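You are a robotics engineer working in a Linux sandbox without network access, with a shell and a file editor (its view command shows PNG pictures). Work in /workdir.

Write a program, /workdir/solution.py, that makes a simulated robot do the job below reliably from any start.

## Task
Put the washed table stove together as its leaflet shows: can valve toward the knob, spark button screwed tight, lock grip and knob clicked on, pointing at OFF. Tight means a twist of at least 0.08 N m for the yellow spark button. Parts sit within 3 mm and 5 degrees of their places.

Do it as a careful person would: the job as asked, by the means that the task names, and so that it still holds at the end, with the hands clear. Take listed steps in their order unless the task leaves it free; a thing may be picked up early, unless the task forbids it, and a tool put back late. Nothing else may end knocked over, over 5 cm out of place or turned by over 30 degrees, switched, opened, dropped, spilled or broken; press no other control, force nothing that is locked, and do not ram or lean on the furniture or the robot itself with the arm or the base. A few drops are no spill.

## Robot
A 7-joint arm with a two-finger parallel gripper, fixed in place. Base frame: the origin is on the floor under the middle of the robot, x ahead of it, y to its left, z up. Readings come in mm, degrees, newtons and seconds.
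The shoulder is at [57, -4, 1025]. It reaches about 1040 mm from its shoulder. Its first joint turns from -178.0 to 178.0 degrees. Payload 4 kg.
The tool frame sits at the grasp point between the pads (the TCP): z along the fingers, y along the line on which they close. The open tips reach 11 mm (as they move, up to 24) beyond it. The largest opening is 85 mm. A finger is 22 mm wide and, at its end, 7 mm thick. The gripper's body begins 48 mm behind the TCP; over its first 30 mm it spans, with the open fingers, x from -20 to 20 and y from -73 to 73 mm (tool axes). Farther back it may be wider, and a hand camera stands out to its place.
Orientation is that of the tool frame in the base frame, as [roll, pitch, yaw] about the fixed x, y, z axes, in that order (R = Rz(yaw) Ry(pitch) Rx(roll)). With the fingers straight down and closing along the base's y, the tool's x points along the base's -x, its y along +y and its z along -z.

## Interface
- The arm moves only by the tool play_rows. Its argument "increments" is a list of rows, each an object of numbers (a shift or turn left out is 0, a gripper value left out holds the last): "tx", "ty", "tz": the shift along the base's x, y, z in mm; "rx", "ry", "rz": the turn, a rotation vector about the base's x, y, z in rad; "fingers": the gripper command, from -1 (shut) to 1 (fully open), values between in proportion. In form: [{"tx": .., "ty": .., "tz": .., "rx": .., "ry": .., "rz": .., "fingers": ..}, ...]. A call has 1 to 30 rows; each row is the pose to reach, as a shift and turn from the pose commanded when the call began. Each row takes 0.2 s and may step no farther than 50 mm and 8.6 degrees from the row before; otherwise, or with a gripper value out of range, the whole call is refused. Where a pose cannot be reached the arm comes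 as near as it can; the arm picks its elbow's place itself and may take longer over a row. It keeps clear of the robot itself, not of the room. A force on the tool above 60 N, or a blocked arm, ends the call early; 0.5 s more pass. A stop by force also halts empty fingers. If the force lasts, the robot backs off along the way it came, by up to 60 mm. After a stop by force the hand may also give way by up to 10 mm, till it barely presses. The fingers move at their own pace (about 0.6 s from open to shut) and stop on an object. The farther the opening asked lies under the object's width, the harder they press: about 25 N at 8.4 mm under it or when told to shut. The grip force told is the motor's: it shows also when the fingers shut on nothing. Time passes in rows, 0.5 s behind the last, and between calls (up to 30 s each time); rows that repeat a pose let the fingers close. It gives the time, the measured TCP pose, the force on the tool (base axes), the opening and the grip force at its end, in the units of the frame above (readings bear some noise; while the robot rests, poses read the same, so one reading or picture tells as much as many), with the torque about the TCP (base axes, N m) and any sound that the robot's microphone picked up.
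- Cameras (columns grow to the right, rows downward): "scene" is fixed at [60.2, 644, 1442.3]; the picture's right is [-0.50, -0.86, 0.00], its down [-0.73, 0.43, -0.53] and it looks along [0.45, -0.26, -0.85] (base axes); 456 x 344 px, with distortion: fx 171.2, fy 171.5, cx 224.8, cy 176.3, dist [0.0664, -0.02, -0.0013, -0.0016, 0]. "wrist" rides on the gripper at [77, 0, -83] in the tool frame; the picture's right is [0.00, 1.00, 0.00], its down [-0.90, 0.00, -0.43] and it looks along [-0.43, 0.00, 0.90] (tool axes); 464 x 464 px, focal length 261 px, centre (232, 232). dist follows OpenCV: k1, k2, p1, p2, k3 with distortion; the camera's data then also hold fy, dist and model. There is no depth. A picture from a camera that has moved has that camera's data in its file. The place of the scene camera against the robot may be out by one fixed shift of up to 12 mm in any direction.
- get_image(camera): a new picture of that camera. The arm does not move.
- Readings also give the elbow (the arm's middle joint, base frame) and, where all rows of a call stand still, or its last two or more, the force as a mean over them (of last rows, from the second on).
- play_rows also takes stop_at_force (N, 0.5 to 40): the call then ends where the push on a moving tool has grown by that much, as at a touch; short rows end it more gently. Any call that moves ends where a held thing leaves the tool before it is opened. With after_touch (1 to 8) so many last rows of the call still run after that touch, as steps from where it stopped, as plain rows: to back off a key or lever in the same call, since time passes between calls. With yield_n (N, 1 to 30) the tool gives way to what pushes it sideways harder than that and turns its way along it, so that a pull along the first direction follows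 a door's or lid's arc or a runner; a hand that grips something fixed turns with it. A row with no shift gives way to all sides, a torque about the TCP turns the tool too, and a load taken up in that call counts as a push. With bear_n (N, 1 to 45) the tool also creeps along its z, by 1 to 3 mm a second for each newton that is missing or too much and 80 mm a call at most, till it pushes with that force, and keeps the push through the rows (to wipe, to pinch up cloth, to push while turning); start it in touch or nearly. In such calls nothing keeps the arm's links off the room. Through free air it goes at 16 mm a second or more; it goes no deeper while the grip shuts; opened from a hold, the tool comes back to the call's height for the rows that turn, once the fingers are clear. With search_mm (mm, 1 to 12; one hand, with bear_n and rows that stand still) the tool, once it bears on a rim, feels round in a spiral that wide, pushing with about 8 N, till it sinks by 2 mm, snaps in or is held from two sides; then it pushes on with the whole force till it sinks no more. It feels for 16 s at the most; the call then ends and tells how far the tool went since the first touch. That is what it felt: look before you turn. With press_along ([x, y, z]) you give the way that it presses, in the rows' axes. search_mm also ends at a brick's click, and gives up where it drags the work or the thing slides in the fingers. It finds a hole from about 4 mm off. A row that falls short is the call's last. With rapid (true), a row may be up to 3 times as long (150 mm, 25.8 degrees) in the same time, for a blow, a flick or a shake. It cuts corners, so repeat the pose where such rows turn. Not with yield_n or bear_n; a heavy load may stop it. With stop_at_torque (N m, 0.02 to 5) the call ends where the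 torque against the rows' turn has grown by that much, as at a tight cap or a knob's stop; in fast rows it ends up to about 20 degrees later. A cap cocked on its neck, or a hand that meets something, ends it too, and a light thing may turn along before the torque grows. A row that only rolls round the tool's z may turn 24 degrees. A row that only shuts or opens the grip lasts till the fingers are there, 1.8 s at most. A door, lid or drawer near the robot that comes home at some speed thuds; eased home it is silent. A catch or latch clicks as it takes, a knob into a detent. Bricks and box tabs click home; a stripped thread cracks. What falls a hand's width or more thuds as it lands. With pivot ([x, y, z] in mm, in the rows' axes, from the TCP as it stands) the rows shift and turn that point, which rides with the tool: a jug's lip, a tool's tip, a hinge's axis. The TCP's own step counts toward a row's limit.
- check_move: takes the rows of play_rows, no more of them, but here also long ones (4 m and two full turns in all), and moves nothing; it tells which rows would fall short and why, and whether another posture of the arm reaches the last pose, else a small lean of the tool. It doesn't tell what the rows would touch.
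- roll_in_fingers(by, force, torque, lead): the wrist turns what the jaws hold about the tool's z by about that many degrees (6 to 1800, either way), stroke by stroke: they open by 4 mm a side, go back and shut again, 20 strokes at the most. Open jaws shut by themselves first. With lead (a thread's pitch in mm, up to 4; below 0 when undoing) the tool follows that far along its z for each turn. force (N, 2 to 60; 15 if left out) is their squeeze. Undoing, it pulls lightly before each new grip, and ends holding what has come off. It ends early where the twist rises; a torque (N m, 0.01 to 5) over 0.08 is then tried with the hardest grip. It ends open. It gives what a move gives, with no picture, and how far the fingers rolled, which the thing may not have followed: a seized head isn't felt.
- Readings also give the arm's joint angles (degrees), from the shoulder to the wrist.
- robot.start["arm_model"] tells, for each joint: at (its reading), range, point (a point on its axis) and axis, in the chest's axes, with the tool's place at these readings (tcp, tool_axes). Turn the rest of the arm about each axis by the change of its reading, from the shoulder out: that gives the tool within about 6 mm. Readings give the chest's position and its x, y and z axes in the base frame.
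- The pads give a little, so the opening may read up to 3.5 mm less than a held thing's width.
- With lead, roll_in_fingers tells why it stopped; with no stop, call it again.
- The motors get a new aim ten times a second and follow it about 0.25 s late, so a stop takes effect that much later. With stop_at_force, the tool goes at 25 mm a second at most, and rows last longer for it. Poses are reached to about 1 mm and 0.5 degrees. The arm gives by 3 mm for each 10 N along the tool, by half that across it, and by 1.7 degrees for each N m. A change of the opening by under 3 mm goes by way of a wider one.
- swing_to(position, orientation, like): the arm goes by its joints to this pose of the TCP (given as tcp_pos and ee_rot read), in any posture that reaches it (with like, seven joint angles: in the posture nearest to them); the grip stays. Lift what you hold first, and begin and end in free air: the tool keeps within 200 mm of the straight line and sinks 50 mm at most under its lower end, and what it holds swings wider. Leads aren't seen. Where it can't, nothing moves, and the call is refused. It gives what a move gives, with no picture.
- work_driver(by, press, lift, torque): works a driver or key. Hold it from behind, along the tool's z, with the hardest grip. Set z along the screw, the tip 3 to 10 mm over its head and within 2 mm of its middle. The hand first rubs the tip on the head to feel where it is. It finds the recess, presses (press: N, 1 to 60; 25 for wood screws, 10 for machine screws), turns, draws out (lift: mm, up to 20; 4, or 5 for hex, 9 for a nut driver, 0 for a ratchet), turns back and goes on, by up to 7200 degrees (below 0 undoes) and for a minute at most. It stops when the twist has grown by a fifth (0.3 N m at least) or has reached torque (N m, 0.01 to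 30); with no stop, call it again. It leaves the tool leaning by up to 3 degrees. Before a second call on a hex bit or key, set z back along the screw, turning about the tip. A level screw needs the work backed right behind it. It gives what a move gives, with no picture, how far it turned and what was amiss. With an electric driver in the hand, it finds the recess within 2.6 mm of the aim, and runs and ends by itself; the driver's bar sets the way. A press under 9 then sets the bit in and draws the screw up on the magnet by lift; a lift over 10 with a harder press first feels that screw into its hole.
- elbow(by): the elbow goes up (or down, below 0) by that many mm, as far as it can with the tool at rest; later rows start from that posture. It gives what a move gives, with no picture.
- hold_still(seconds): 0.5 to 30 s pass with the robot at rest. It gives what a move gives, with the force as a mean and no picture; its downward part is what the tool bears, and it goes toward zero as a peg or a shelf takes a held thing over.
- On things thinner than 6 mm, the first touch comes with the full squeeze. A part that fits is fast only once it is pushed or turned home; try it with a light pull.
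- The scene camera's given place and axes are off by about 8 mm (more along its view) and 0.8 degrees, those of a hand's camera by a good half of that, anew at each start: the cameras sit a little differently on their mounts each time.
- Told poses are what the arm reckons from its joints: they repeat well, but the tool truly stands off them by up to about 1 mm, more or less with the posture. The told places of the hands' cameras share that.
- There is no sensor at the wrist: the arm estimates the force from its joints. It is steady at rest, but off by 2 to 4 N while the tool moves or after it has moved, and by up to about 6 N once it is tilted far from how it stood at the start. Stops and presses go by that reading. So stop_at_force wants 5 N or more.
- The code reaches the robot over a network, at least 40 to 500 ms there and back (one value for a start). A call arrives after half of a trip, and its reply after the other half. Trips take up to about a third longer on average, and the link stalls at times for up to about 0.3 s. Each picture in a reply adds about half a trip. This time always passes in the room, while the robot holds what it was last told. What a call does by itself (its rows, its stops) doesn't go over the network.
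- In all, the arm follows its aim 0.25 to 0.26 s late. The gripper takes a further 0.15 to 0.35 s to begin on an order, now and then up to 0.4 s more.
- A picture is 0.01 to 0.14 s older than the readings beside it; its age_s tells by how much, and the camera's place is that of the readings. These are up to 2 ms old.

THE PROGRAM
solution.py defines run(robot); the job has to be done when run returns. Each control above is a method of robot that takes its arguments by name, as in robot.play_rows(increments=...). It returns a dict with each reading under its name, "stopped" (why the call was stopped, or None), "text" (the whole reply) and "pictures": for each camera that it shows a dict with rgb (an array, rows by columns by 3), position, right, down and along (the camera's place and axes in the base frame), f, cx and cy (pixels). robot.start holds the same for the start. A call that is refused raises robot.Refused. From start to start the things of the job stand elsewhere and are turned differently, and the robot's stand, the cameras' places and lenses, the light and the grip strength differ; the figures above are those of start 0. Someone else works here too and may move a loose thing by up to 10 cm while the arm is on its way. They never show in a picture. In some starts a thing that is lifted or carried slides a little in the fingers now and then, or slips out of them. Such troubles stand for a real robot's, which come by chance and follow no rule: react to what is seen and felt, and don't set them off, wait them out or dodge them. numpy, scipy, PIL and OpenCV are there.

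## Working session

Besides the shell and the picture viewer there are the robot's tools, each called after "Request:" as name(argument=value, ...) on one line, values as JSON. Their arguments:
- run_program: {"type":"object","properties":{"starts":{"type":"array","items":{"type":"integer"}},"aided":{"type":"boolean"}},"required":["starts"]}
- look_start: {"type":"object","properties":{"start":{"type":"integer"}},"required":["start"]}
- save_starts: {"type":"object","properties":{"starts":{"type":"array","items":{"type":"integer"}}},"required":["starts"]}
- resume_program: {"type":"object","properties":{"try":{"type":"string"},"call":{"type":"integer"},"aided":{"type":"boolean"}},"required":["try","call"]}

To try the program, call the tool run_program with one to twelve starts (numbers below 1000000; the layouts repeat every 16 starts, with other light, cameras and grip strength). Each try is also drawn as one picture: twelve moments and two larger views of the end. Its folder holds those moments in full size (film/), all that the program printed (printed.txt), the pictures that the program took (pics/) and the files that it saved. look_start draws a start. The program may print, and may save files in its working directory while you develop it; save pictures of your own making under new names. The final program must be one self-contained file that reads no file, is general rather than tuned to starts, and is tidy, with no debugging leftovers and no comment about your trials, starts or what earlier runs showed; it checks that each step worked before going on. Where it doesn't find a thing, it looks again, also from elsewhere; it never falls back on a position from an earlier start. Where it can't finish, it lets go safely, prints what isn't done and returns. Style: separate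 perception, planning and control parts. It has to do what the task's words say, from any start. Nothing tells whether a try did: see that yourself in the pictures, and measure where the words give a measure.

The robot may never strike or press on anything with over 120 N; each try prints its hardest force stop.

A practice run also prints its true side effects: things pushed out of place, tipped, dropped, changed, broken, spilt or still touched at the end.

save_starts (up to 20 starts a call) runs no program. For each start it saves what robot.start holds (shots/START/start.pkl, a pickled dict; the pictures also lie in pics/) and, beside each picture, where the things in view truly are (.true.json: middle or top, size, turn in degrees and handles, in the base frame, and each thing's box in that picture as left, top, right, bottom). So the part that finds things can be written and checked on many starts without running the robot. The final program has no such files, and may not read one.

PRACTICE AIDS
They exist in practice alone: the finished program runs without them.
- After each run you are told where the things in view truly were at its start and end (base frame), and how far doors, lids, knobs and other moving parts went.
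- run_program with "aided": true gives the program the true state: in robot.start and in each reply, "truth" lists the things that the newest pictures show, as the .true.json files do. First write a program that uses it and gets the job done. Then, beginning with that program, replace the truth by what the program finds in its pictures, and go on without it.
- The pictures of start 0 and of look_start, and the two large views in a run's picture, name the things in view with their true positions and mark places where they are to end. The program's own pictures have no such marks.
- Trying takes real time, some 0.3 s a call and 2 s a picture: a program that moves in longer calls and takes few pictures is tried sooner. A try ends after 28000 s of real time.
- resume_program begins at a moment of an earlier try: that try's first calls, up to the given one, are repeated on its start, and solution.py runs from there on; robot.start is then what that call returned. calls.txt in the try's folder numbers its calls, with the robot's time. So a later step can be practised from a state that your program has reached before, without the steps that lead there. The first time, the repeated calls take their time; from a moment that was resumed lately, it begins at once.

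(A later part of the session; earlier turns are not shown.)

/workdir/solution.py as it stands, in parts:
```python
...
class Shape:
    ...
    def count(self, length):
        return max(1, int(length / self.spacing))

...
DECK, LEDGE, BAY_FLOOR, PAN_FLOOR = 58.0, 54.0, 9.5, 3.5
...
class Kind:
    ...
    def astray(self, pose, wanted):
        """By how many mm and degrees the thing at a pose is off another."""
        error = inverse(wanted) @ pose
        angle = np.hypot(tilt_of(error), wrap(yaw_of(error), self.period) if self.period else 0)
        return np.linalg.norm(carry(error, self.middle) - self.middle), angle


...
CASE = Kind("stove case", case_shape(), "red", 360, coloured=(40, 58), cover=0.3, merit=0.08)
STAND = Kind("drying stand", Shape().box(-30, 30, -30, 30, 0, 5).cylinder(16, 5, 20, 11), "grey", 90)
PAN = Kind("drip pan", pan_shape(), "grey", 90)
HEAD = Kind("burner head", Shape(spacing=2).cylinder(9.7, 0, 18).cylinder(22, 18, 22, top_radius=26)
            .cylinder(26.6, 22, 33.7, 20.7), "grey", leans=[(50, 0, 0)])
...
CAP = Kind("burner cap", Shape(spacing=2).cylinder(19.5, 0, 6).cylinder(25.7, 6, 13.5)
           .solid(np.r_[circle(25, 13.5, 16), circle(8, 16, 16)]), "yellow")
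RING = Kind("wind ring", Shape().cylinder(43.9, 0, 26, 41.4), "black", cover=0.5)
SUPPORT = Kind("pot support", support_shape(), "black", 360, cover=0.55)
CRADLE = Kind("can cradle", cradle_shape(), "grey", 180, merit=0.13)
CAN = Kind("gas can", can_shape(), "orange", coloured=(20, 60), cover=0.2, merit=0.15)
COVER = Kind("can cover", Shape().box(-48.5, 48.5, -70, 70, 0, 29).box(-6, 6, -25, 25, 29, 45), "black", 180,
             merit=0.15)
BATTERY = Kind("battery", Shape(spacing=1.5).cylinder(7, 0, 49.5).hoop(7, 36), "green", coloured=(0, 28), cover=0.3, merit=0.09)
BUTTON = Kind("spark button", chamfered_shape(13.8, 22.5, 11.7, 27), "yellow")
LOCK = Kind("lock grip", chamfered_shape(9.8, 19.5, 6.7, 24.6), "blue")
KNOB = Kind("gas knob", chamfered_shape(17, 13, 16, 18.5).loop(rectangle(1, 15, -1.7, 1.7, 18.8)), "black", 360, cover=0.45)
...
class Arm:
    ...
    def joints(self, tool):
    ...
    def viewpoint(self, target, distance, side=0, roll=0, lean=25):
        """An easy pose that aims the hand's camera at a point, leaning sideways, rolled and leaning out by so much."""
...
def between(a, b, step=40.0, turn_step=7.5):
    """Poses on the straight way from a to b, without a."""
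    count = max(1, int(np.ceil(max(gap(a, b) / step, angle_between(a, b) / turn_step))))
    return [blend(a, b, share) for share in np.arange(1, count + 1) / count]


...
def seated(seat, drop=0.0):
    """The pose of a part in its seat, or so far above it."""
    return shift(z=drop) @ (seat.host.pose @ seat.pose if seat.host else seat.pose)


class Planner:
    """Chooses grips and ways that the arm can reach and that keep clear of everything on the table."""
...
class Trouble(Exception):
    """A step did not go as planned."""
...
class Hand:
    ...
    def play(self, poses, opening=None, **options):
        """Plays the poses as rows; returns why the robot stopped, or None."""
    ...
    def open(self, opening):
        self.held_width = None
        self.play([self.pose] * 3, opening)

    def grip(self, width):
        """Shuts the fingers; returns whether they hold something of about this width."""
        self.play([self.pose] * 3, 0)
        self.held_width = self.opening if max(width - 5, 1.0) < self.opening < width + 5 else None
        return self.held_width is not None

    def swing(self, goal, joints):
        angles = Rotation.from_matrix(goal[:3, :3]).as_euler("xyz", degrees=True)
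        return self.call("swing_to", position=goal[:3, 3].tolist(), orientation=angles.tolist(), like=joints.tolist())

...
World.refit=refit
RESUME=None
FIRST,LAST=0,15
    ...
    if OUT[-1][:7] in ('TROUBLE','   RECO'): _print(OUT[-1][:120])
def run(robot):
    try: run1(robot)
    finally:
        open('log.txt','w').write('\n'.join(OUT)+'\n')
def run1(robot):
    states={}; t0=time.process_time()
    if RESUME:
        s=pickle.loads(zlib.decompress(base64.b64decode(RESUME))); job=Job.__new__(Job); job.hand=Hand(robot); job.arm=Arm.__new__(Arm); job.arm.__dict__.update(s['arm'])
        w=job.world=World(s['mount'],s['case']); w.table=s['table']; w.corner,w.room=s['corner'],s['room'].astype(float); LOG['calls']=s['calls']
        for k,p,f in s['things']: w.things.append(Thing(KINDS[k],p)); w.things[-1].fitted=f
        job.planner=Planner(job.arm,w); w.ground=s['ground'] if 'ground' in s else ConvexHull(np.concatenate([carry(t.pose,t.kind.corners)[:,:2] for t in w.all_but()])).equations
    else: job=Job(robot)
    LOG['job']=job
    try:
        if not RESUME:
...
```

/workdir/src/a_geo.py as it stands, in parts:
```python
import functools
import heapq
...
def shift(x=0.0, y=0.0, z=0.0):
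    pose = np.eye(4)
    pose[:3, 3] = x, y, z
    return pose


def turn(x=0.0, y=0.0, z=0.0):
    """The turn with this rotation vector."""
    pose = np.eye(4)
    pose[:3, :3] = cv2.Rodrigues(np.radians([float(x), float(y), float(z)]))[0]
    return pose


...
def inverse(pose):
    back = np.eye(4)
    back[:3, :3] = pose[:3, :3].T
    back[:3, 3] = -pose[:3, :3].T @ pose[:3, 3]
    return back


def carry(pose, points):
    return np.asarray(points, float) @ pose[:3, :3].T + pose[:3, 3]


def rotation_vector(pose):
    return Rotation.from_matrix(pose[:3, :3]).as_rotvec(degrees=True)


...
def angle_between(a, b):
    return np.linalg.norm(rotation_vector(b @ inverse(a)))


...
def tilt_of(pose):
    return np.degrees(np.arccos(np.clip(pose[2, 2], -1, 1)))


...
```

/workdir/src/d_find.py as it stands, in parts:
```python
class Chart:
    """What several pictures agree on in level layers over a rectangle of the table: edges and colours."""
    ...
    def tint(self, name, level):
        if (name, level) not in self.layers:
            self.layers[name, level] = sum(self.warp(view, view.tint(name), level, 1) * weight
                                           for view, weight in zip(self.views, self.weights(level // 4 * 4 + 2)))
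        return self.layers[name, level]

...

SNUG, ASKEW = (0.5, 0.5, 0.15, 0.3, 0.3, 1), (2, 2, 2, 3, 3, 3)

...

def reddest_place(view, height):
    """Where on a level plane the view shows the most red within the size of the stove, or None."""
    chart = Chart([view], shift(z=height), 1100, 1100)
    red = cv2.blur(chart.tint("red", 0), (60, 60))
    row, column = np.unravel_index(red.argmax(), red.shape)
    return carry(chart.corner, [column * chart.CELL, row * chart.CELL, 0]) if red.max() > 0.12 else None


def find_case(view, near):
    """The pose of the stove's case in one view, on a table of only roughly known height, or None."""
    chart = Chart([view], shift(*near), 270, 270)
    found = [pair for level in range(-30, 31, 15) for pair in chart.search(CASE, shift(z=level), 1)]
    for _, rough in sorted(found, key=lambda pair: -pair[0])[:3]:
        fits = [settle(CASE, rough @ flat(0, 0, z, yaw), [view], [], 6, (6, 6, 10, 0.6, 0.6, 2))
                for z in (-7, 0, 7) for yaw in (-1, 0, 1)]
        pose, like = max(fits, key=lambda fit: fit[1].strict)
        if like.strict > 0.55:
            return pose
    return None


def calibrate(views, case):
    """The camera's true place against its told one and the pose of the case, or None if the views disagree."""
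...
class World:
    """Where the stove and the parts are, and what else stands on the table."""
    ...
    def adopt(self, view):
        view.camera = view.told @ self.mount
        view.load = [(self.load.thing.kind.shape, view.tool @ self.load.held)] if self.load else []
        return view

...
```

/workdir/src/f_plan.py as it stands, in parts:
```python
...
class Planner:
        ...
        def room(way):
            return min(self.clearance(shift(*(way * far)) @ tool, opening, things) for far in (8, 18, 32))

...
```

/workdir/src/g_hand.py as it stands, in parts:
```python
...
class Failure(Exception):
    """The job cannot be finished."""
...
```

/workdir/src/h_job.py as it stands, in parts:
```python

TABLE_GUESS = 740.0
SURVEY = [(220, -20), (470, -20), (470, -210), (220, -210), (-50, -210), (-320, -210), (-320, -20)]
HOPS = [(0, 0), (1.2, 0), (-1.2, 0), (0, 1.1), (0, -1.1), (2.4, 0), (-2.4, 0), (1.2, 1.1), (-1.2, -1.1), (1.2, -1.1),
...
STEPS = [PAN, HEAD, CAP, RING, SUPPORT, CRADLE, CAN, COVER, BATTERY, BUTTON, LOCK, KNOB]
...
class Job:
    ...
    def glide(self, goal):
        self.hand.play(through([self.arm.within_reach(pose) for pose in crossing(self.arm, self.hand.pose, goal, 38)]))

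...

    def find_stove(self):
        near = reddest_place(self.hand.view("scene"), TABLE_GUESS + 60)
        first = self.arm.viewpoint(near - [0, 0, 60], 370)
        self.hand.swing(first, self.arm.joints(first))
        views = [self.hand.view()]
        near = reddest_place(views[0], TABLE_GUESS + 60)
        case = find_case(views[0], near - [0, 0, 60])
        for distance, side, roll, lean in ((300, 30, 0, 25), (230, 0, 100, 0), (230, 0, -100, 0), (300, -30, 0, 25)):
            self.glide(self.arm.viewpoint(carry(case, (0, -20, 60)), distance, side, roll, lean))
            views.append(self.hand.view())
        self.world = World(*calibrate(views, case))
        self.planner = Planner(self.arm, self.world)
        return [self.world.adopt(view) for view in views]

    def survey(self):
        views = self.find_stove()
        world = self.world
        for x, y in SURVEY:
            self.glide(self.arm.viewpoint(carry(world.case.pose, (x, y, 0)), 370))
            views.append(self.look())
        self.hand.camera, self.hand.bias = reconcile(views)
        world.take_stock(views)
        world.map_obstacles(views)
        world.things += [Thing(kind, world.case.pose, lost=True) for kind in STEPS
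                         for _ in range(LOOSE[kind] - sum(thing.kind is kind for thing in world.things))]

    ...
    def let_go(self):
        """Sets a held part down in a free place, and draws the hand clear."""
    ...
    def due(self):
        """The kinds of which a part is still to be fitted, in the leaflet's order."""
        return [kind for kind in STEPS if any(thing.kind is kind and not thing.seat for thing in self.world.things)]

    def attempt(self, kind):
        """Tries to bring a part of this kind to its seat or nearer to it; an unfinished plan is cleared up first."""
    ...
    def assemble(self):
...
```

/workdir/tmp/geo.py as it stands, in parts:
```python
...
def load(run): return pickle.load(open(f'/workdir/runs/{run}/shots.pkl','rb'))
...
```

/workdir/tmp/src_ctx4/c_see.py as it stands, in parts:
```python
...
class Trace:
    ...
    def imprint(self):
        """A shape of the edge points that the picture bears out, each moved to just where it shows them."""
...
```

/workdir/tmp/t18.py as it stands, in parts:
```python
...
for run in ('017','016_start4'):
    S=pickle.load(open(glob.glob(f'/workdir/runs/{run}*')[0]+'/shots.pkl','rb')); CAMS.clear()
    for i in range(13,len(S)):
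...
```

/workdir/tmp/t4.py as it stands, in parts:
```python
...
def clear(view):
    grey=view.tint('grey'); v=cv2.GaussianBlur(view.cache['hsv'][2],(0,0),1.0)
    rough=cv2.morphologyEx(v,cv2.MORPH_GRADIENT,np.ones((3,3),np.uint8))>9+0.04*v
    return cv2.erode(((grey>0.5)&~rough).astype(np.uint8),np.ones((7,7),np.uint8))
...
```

```bash
cd /workdir && python - <<'EOF'
import re
p='src/h_job.py'; s=open(p).read()
old=s[s.index('    def find_stove(self):'):s.index('    def survey(self):')]
new='''    def glimpses(self):
        """Views of the stove with its rough pose: first from where the scene camera shows red, then from all round."""
        places = [reddest_place(self.hand.view("scene"))]
        places += [carry(turn(z=bearing), (550, 0, TABLE_GUESS)) for bearing in (0, 50, 100, -50, -100)]
        for near in places:
            for distance in (370, 400, 340):
                if near is not None:
                    pose = self.arm.viewpoint(near, distance)
                    self.hand.swing(pose, self.arm.joints(pose))
                    view = self.hand.view()
                    near = reddest_place(view)
                    if near is not None and (case := find_case(view, near)) is not None:
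                        yield view, case

    def find_stove(self):
        """Locates the stove and calibrates the hand's camera on it; returns the views."""
        for first, case in self.glimpses():
            views = [first]
            for distance, side, roll, lean in ((300, 30, 0, 25), (230, 0, 100, 0), (230, 0, -100, 0), (300, -30, 0, 25)):
                self.glide(self.arm.viewpoint(carry(case, (0, -20, 60)), distance, side, roll, lean))
                views.append(self.hand.view())
            if calibration := calibrate(views, case):
                self.world = World(*calibration)
                self.planner = Planner(self.arm, self.world)
                return [self.world.adopt(view) for view in views]
        raise Failure("the stove is not to be found")

'''
s=s.replace(old,new).replace('TABLE_GUESS = 740.0\n','')
s=s.replace('''        """The kinds of which a part is still to be fitted, in the leaflet's order."""
        return [kind''','''        """The kinds of which a part is still to be fitted, in the leaflet's order."""
        if not self.world or not self.world.things:
            return STEPS
        return [kind''')
s+='''

def run(robot):
    job = Job(robot)
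    try:
        job.survey()
        job.assemble()
    except (Trouble, Failure) as reason:
        print(f"Giving up: {reason}.")
        with contextlib.suppress(Trouble):
            if job.plan:
                job.let_go()
    print("Not fitted: " + ", ".join(kind.name for kind in job.due()) if job.due() else "The stove is put together.")
'''
open(p,'w').write(s)
p='src/a_geo.py'; s=open(p).read(); s=s.replace('import functools','import contextlib\nimport functools',1); open(p,'w').write(s)
p='src/d_find.py'; s=open(p).read()
old=s[s.index('def reddest_place'):s.index('def find_case')]
new='''def reddest_place(view):
    """The place on the table over which the view shows the most red within the size of the stove, or None."""
    chart = Chart([view], shift(z=TABLE_GUESS + DECK), 1100, 1100)
    red = cv2.blur(chart.tint("red", 0), (60, 60))
    row, column = np.unravel_index(red.argmax(), red.shape)
    return carry(chart.corner, [column * chart.CELL, row * chart.CELL, -DECK]) if red.max() > 0.12 else None


'''
s=s.replace(old,new).replace('SNUG, ASKEW = ','TABLE_GUESS = 740.0\nSNUG, ASKEW = ')
open(p,'w').write(s)
EOF
cat > src/y_pack.txt <<'EOF'
import pickle, io, zlib, base64, time, traceback, resource
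KEY={'pan':PAN,'burner head':HEAD,'burner cap':CAP,'wind ring':RING,'pot support':SUPPORT,'cradle':CRADLE,'gas can':CAN,'can cover':COVER,'battery':BATTERY,'spark':BUTTON,'lock grip':LOCK,'gas knob':KNOB,'stove case':CASE,'drying':STAND}
KINDS={k.name:k for k in KEY.values()}
def twist_of(p): return np.r_[p[:3,3],rotation_vector(p)]
def pack(obj,**outer):
    names={id(v):k for k,v in globals().items() if isinstance(v,Kind) or k in('Thing','World','Load','Job','Hand','Arm','Planner','Seat','Grip','Plan','Shape')}
    names={i:k for i,k in names.items() if k[0].isupper()}; names.update({id(v):k for k,v in outer.items() if v is not None})
    class P(pickle.Pickler):
        def persistent_id(s,o): return names.get(id(o))
    f=io.BytesIO(); P(f).dump(obj); return zlib.compress(f.getvalue())
def unpack(b,**outer):
    class U(pickle.Unpickler):
        def persistent_load(s,k): return outer[k] if k in outer else globals().get(k)
    return U(io.BytesIO(zlib.decompress(b))).load()
EOF
cat > src/z_debug.py <<'EOF'
np.set_printoptions(precision=1, suppress=True, linewidth=220)
RESUME=None
DROPS=0.0
LIMIT=1300
LOG=dict(calls=0,shots=[],truth=None,job=None,tag='',states={},skip=[],t0=time.time(),drop=None,dropped=Counter())
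_print=print
LOGF=open('log.txt','w')
def print(*a,**k):
    if 'file' in k: return
    s=' '.join(map(str,a)); LOGF.write(s+'\n'); LOGF.flush()
    if s[:1] in 'abcdefghijklmnopqrstuvwxyz' or s[:4] in('Givi','Not ','The ','FAIL','EXC ','FORC'): _print(f"#{LOG['calls']}",s[:110])
def r1(x): return np.round(np.array(x,float),1).tolist()
def r2(x): return np.round(np.array(x,float),2).tolist()
def wrapm(cls,name):
    def deco(f):
        old=getattr(cls,name); setattr(cls,name,lambda self,*a,**k: f(old,self,*a,**k))
    return deco
class Spy:
    def __init__(s,robot): s.r=robot; s.start=robot.start; s.Refused=robot.Refused
    def __getattr__(s,name):
        def f(**a):
            if LOG['calls']>LIMIT or time.time()-LOG['t0']>4200: raise RuntimeError('limit')
            try: d=getattr(s.r,name)(**a)
            except s.r.Refused as e: print(' REFUSED',name,str(e)[:300]); raise
            LOG['calls']+=1
            if name=='get_image': LOG['truth']=d.get('truth'); return d
            extra={k:v for k,v in d.items() if k not in('t','tcp_pos','ee_rot','wrist_force','moment','width','finger_force','joint angles','elbow',"joints allow a turn about the tool's z of",'stopped','text','pictures','truth','chest position','chest axes','mean force')}
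            print(f" #{LOG['calls']} {name[:5]}{len(a.get('increments',[])) or ''} t={d['t']:.0f} z={d['tcp_pos'][2]:.1f} F={np.array(d['wrist_force'])} w={d['width']}/{d['finger_force']} q3={d['joint angles'][2]:.0f}",(d['stopped'] or '')[:70],{k:str(v)[:200] for k,v in extra.items() if k[:7]!='stopped'} or '')
            return d
        return f
@wrapm(Hand,'view')
def _(old,self,camera='wrist'):
    v=old(self,camera); w=LOG['job'].world
    LOG['shots'].append(dict(call=LOG['calls'],camera=camera,tag=LOG['tag'],truth=LOG['truth'],tool=v.tool,told=v.told,opening=self.opening,world=w and pack(w,room=w.room)))
    print(f" #{LOG['calls']} pic"); return v
def truth_of(kind,mid):
    c=[t for t in LOG['truth'] or [] for k,K in KEY.items() if k in t['name'] and K is kind]
    return min(c,key=lambda t:np.linalg.norm(mid-t['centre'])) if c else None
def err(kind,pose):
    c=carry(pose,kind.corners); mid=carry(pose,kind.middle); t=truth_of(kind,mid)
    return f"err {r1(mid-t['centre'])} tilt {tilt_of(pose):.1f}/{t['tilt']}" if t else f"tilt {tilt_of(pose):.1f}"
GOT=[]; _settle=settle
def settle(*a,**k):
    r=_settle(*a,**k); GOT.append(r); del GOT[:-400]; return r
@wrapm(World,'refit')
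def _(old,self,thing,views,*a,**k):
    p=thing.pose; r=old(self,thing,views,*a,**k)
    print('   refit' if r else '   REFIT',thing.kind.name,r,r2(GOT[-1][1]),r1(twist_of(inverse(p)@GOT[-1][0])),err(thing.kind,thing.pose)); return r
@wrapm(World,'sits')
def _(old,self,thing,seat,views):
    r=old(self,thing,seat,views)
    print('   sits' if r else '   SITS',thing.kind.name,r,*[f"{r2(l)} {r1(thing.kind.astray(p,seat))}" for p,l in GOT[-2:]],err(thing.kind,seat)); return r
EX=[]
@wrapm(World,'examine')
def _(old,self,*a):
    r=old(self,*a); EX.append(r); return r
@wrapm(World,'recover')
def _(old,self,thing,views,point,seats):
    EX.clear(); GOT.clear(); t=time.process_time(); r=old(self,thing,views,point,seats)
    print('   RECOVER',thing.kind.name,r,f'{time.process_time()-t:.0f}s','seats',[round(l.strict,2) for p,l in GOT[:len(seats)]],[(round(float(l),2),int(tilt_of(p))) for l,p in sorted(EX,key=lambda e:-e[0])[:6]],'at',r1(carry(inverse(self.case.pose),thing.middle)),err(thing.kind,thing.pose)); return r
@wrapm(World,'recover_case')
def _(old,self,views):
    p=self.case.pose; r=old(self,views); print('   RECOVER case',r,r1(twist_of(inverse(p)@self.case.pose)),err(CASE,self.case.pose)); return r
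FIT=[]
@wrapm(Load,'fit')
def _(old,self,*a):
    r=old(self,*a); FIT.append(r); return r
@wrapm(Load,'follow')
def _(old,self,view,hiders):
    FIT.clear(); h=self.held; old(self,view,hiders); k=self.thing.kind; plan=LOG['job'].plan; pose=view.tool@self.held
    far=self.held is not FIT[0][1] and self.held is not h
    print('   SLID' if far else '   held',f'n={len(self.imprint.points)} {FIT[0][0]:.2f}/{max(f[0] for f in FIT[1:]):.2f}',r1(carry(self.held,k.middle)-carry(h,k.middle)),f'{angle_between(h,self.held):.1f}deg','over seat',r1(carry(pose,k.middle)-carry(seated(plan.seat),k.middle)),err(k,pose))
@wrapm(Planner,'next_move')
def _(old,self,kind):
    t=time.process_time(); p=old(self,kind); t=time.process_time()-t
    if p:
        a,b=p.thing.pose@p.grip.tool,seated(p.seat,p.drop)@p.grip.tool
        print(f"PLAN #{LOG['calls']} {p.thing.kind.name} {t:.0f}s cost {p.cost:.1f} grip {p.grip.cost:.1f} w{p.grip.width}/{p.grip.wide} lean {180-tilt_of(a):.0f}>{180-tilt_of(b):.0f} tilt {tilt_of(p.thing.pose):.0f}>{tilt_of(seated(p.seat)):.0f} drop {p.drop}",'' if p.seat.host else 'TO TABLE',r1(carry(inverse(self.world.case.pose),p.thing.middle)))
        LOG['drop']=None
        if RNG.random()<DROPS*0.3**LOG['dropped'][kind]: LOG['drop']=RNG.choice(['start','mid','end'])
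    else: print(f"PLAN #{LOG['calls']} {kind.name} {t:.0f}s NONE")
    return p
@wrapm(Hand,'follow')
def _(old,self,poses,opening=None):
    if LOG['drop'] and self.held_width and LOG['job'].world.load and (LOG['drop']=='start' or LOG.get('travel')):
        n=len(poses) if LOG['drop']!='mid' else max(1,int(len(poses)*RNG.random())); old(self,poses[:n],opening)
        p=self.pose; self.play(between(p,p@turn(y=RNG.uniform(-14,14)))); print('FORCED DROP',LOG['tag'],LOG['drop']); LOG['drop']=None; LOG['dropped'][LOG['job'].plan.thing.kind]+=1
        self.open(min(85,self.opening+8)); self.play([self.pose]*3,0)
        if self.opening>1.5: self.open(85)
        raise Trouble('it slipped out of the fingers')
    return old(self,poses,opening)
@wrapm(Job,'travel')
def _(old,self,*a):
    LOG['travel']=True
    try: return old(self,*a)
    finally: LOG['travel']=False
@wrapm(Job,'due')
def _(old,self): return [k for k in old(self) if k not in LOG['skip']]
@wrapm(Job,'attempt')
def _(old,self,kind):
    LOG['tag']=kind.name; LOG['states'][LOG['calls']]=pack(self,robot=self.hand.robot,room=self.world.room,reading=self.hand.reading); return old(self,kind)
for name in ('review','seek','let_go','find_stove_again'):
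    @wrapm(Job,name)
    def _(old,self,*a,name=name): print(f"  {name.upper()} #{LOG['calls']}"); return old(self,*a)
@wrapm(Job,'insert')
def _(old,self,plan,hops):
    c=LOG['calls']; r=old(self,plan,hops); print('  insert' if r and LOG['calls']-c<4 else '  INSERT',plan.thing.kind.name,r,LOG['calls']-c,'calls'); return r
def run(robot):
    global RNG
    RNG=np.random.default_rng(int(abs(sum(robot.start['tcp_pos']))*10)+int(np.asarray(robot.start['pictures']['wrist']['rgb']).sum()) if robot.start.get('pictures') else 1)
    spy=Spy(robot)
    try:
        if RESUME:
            LOG['calls'],room,b=pickle.loads(zlib.decompress(base64.b64decode(RESUME)))
            job=LOG['job']=unpack(b,robot=spy,room=room.astype(float),reading=robot.start)
        else:
            job=LOG['job']=Job(spy); job.survey(); w=job.world
            print('MOUNT',twist_of(w.mount),'case',twist_of(w.case.pose),'bias',r2(job.hand.bias[:3,3]),'lost',[t.kind.name for t in w.things if t.lost])
        while job.due():
            try: job.assemble()
            except Failure as e:
                print('FAILED',e); LOG['skip'].append(job.due()[0])
                if job.plan: job.let_go(); job.plan=None
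                if len(LOG['skip'])>1 or LOG['skip'][0] in(PAN,HEAD): break
    except Exception:
        print(traceback.format_exc().replace('\n','\n  ')); print('EXC ',LOG['tag'],traceback.format_exc().strip().split('\n')[-1][:200])
    print('end: cpu',round(time.process_time()),'wall',round(time.time()-LOG['t0']),'rss',resource.getrusage(resource.RUSAGE_SELF).ru_maxrss//1024)
    w=LOG['job'].world
    pickle.dump(dict(shots=LOG['shots'],states=LOG['states'],last=w and pack(w,room=w.room),room=w and w.room is not None and np.clip(w.room,-100,100).astype(np.int8)),open('shots.pkl','wb'))
EOF
cat > mk.py <<'EOF'
# mk.py final | mk.py dev [drops=0.3] [resume=RUN:CALL] : builds solution.py
import sys,glob,pickle,base64,zlib
a=sys.argv[1:]; o=dict(x.split('=') for x in a[1:])
s=''.join(open(f).read() for f in sorted(glob.glob('/workdir/src/[a-x]_*.py')))
if a[0]!='final':
    d=open('/workdir/src/z_debug.py').read().replace('DROPS=0.0','DROPS='+o.get('drops','0.0'))
    if 'resume' in o:
        run,call=o['resume'].split(':'); D=pickle.load(open(glob.glob(f'/workdir/runs/{run}*')[0]+'/shots.pkl','rb'))
        c=max(k for k in D['states'] if k<=int(call)); print('resume at call',c)
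        d=d.replace('RESUME=None','RESUME='+repr(base64.b64encode(zlib.compress(pickle.dumps((c,D['room'],D['states'][c]))))))
    s+='\n\n# development only\n'+open('/workdir/src/y_pack.txt').read()+d
compile(s,'solution.py','exec'); open('/workdir/solution.py','w').write(s); print(s.count('\n'),'lines')
EOF
python mk.py dev; grep -n "^[0-9]" runs/017_start2/calls.txt | head -8; head -12 runs/017_start2/calls.txt | cut -c1-200; head -8 runs/017_start2/log.txt
```

```text
2137 lines
1:1 0.2 s get_image
2:2 8.5 s swing_to
3:3 8.8 s get_image
4:4 18.0 s play_rows
5:5 18.2 s get_image
6:6 22.6 s play_rows
7:7 22.9 s get_image
8:8 29.6 s play_rows
1 0.2 s get_image
2 8.5 s swing_to
3 8.8 s get_image
4 18.0 s play_rows
5 18.2 s get_image
6 22.6 s play_rows
7 22.9 s get_image
8 29.6 s play_rows
9 29.8 s get_image
10 34.6 s play_rows
11 34.8 s get_image
12 38.9 s play_rows
 #1 pic 0
 #2 swing t=8 z=1002.7 F=[0.5 2.1 0.7] w=85.2/0.2 q3=-1  
 #3 pic 1
 #4 play_8 t=18 z=963.1 F=[-0.2  2.4  0.8] w=85.2/0.1 q3=-20  
 #5 pic 2
 #6 play_17 t=23 z=921.0 F=[ 1.2 -0.4  1.8] w=85.2/0.1 q3=-24  
 #7 pic 3
 #8 play_29 t=30 z=921.7 F=[-0.6  1.   0.9] w=85.2/0.2 q3=23  
```

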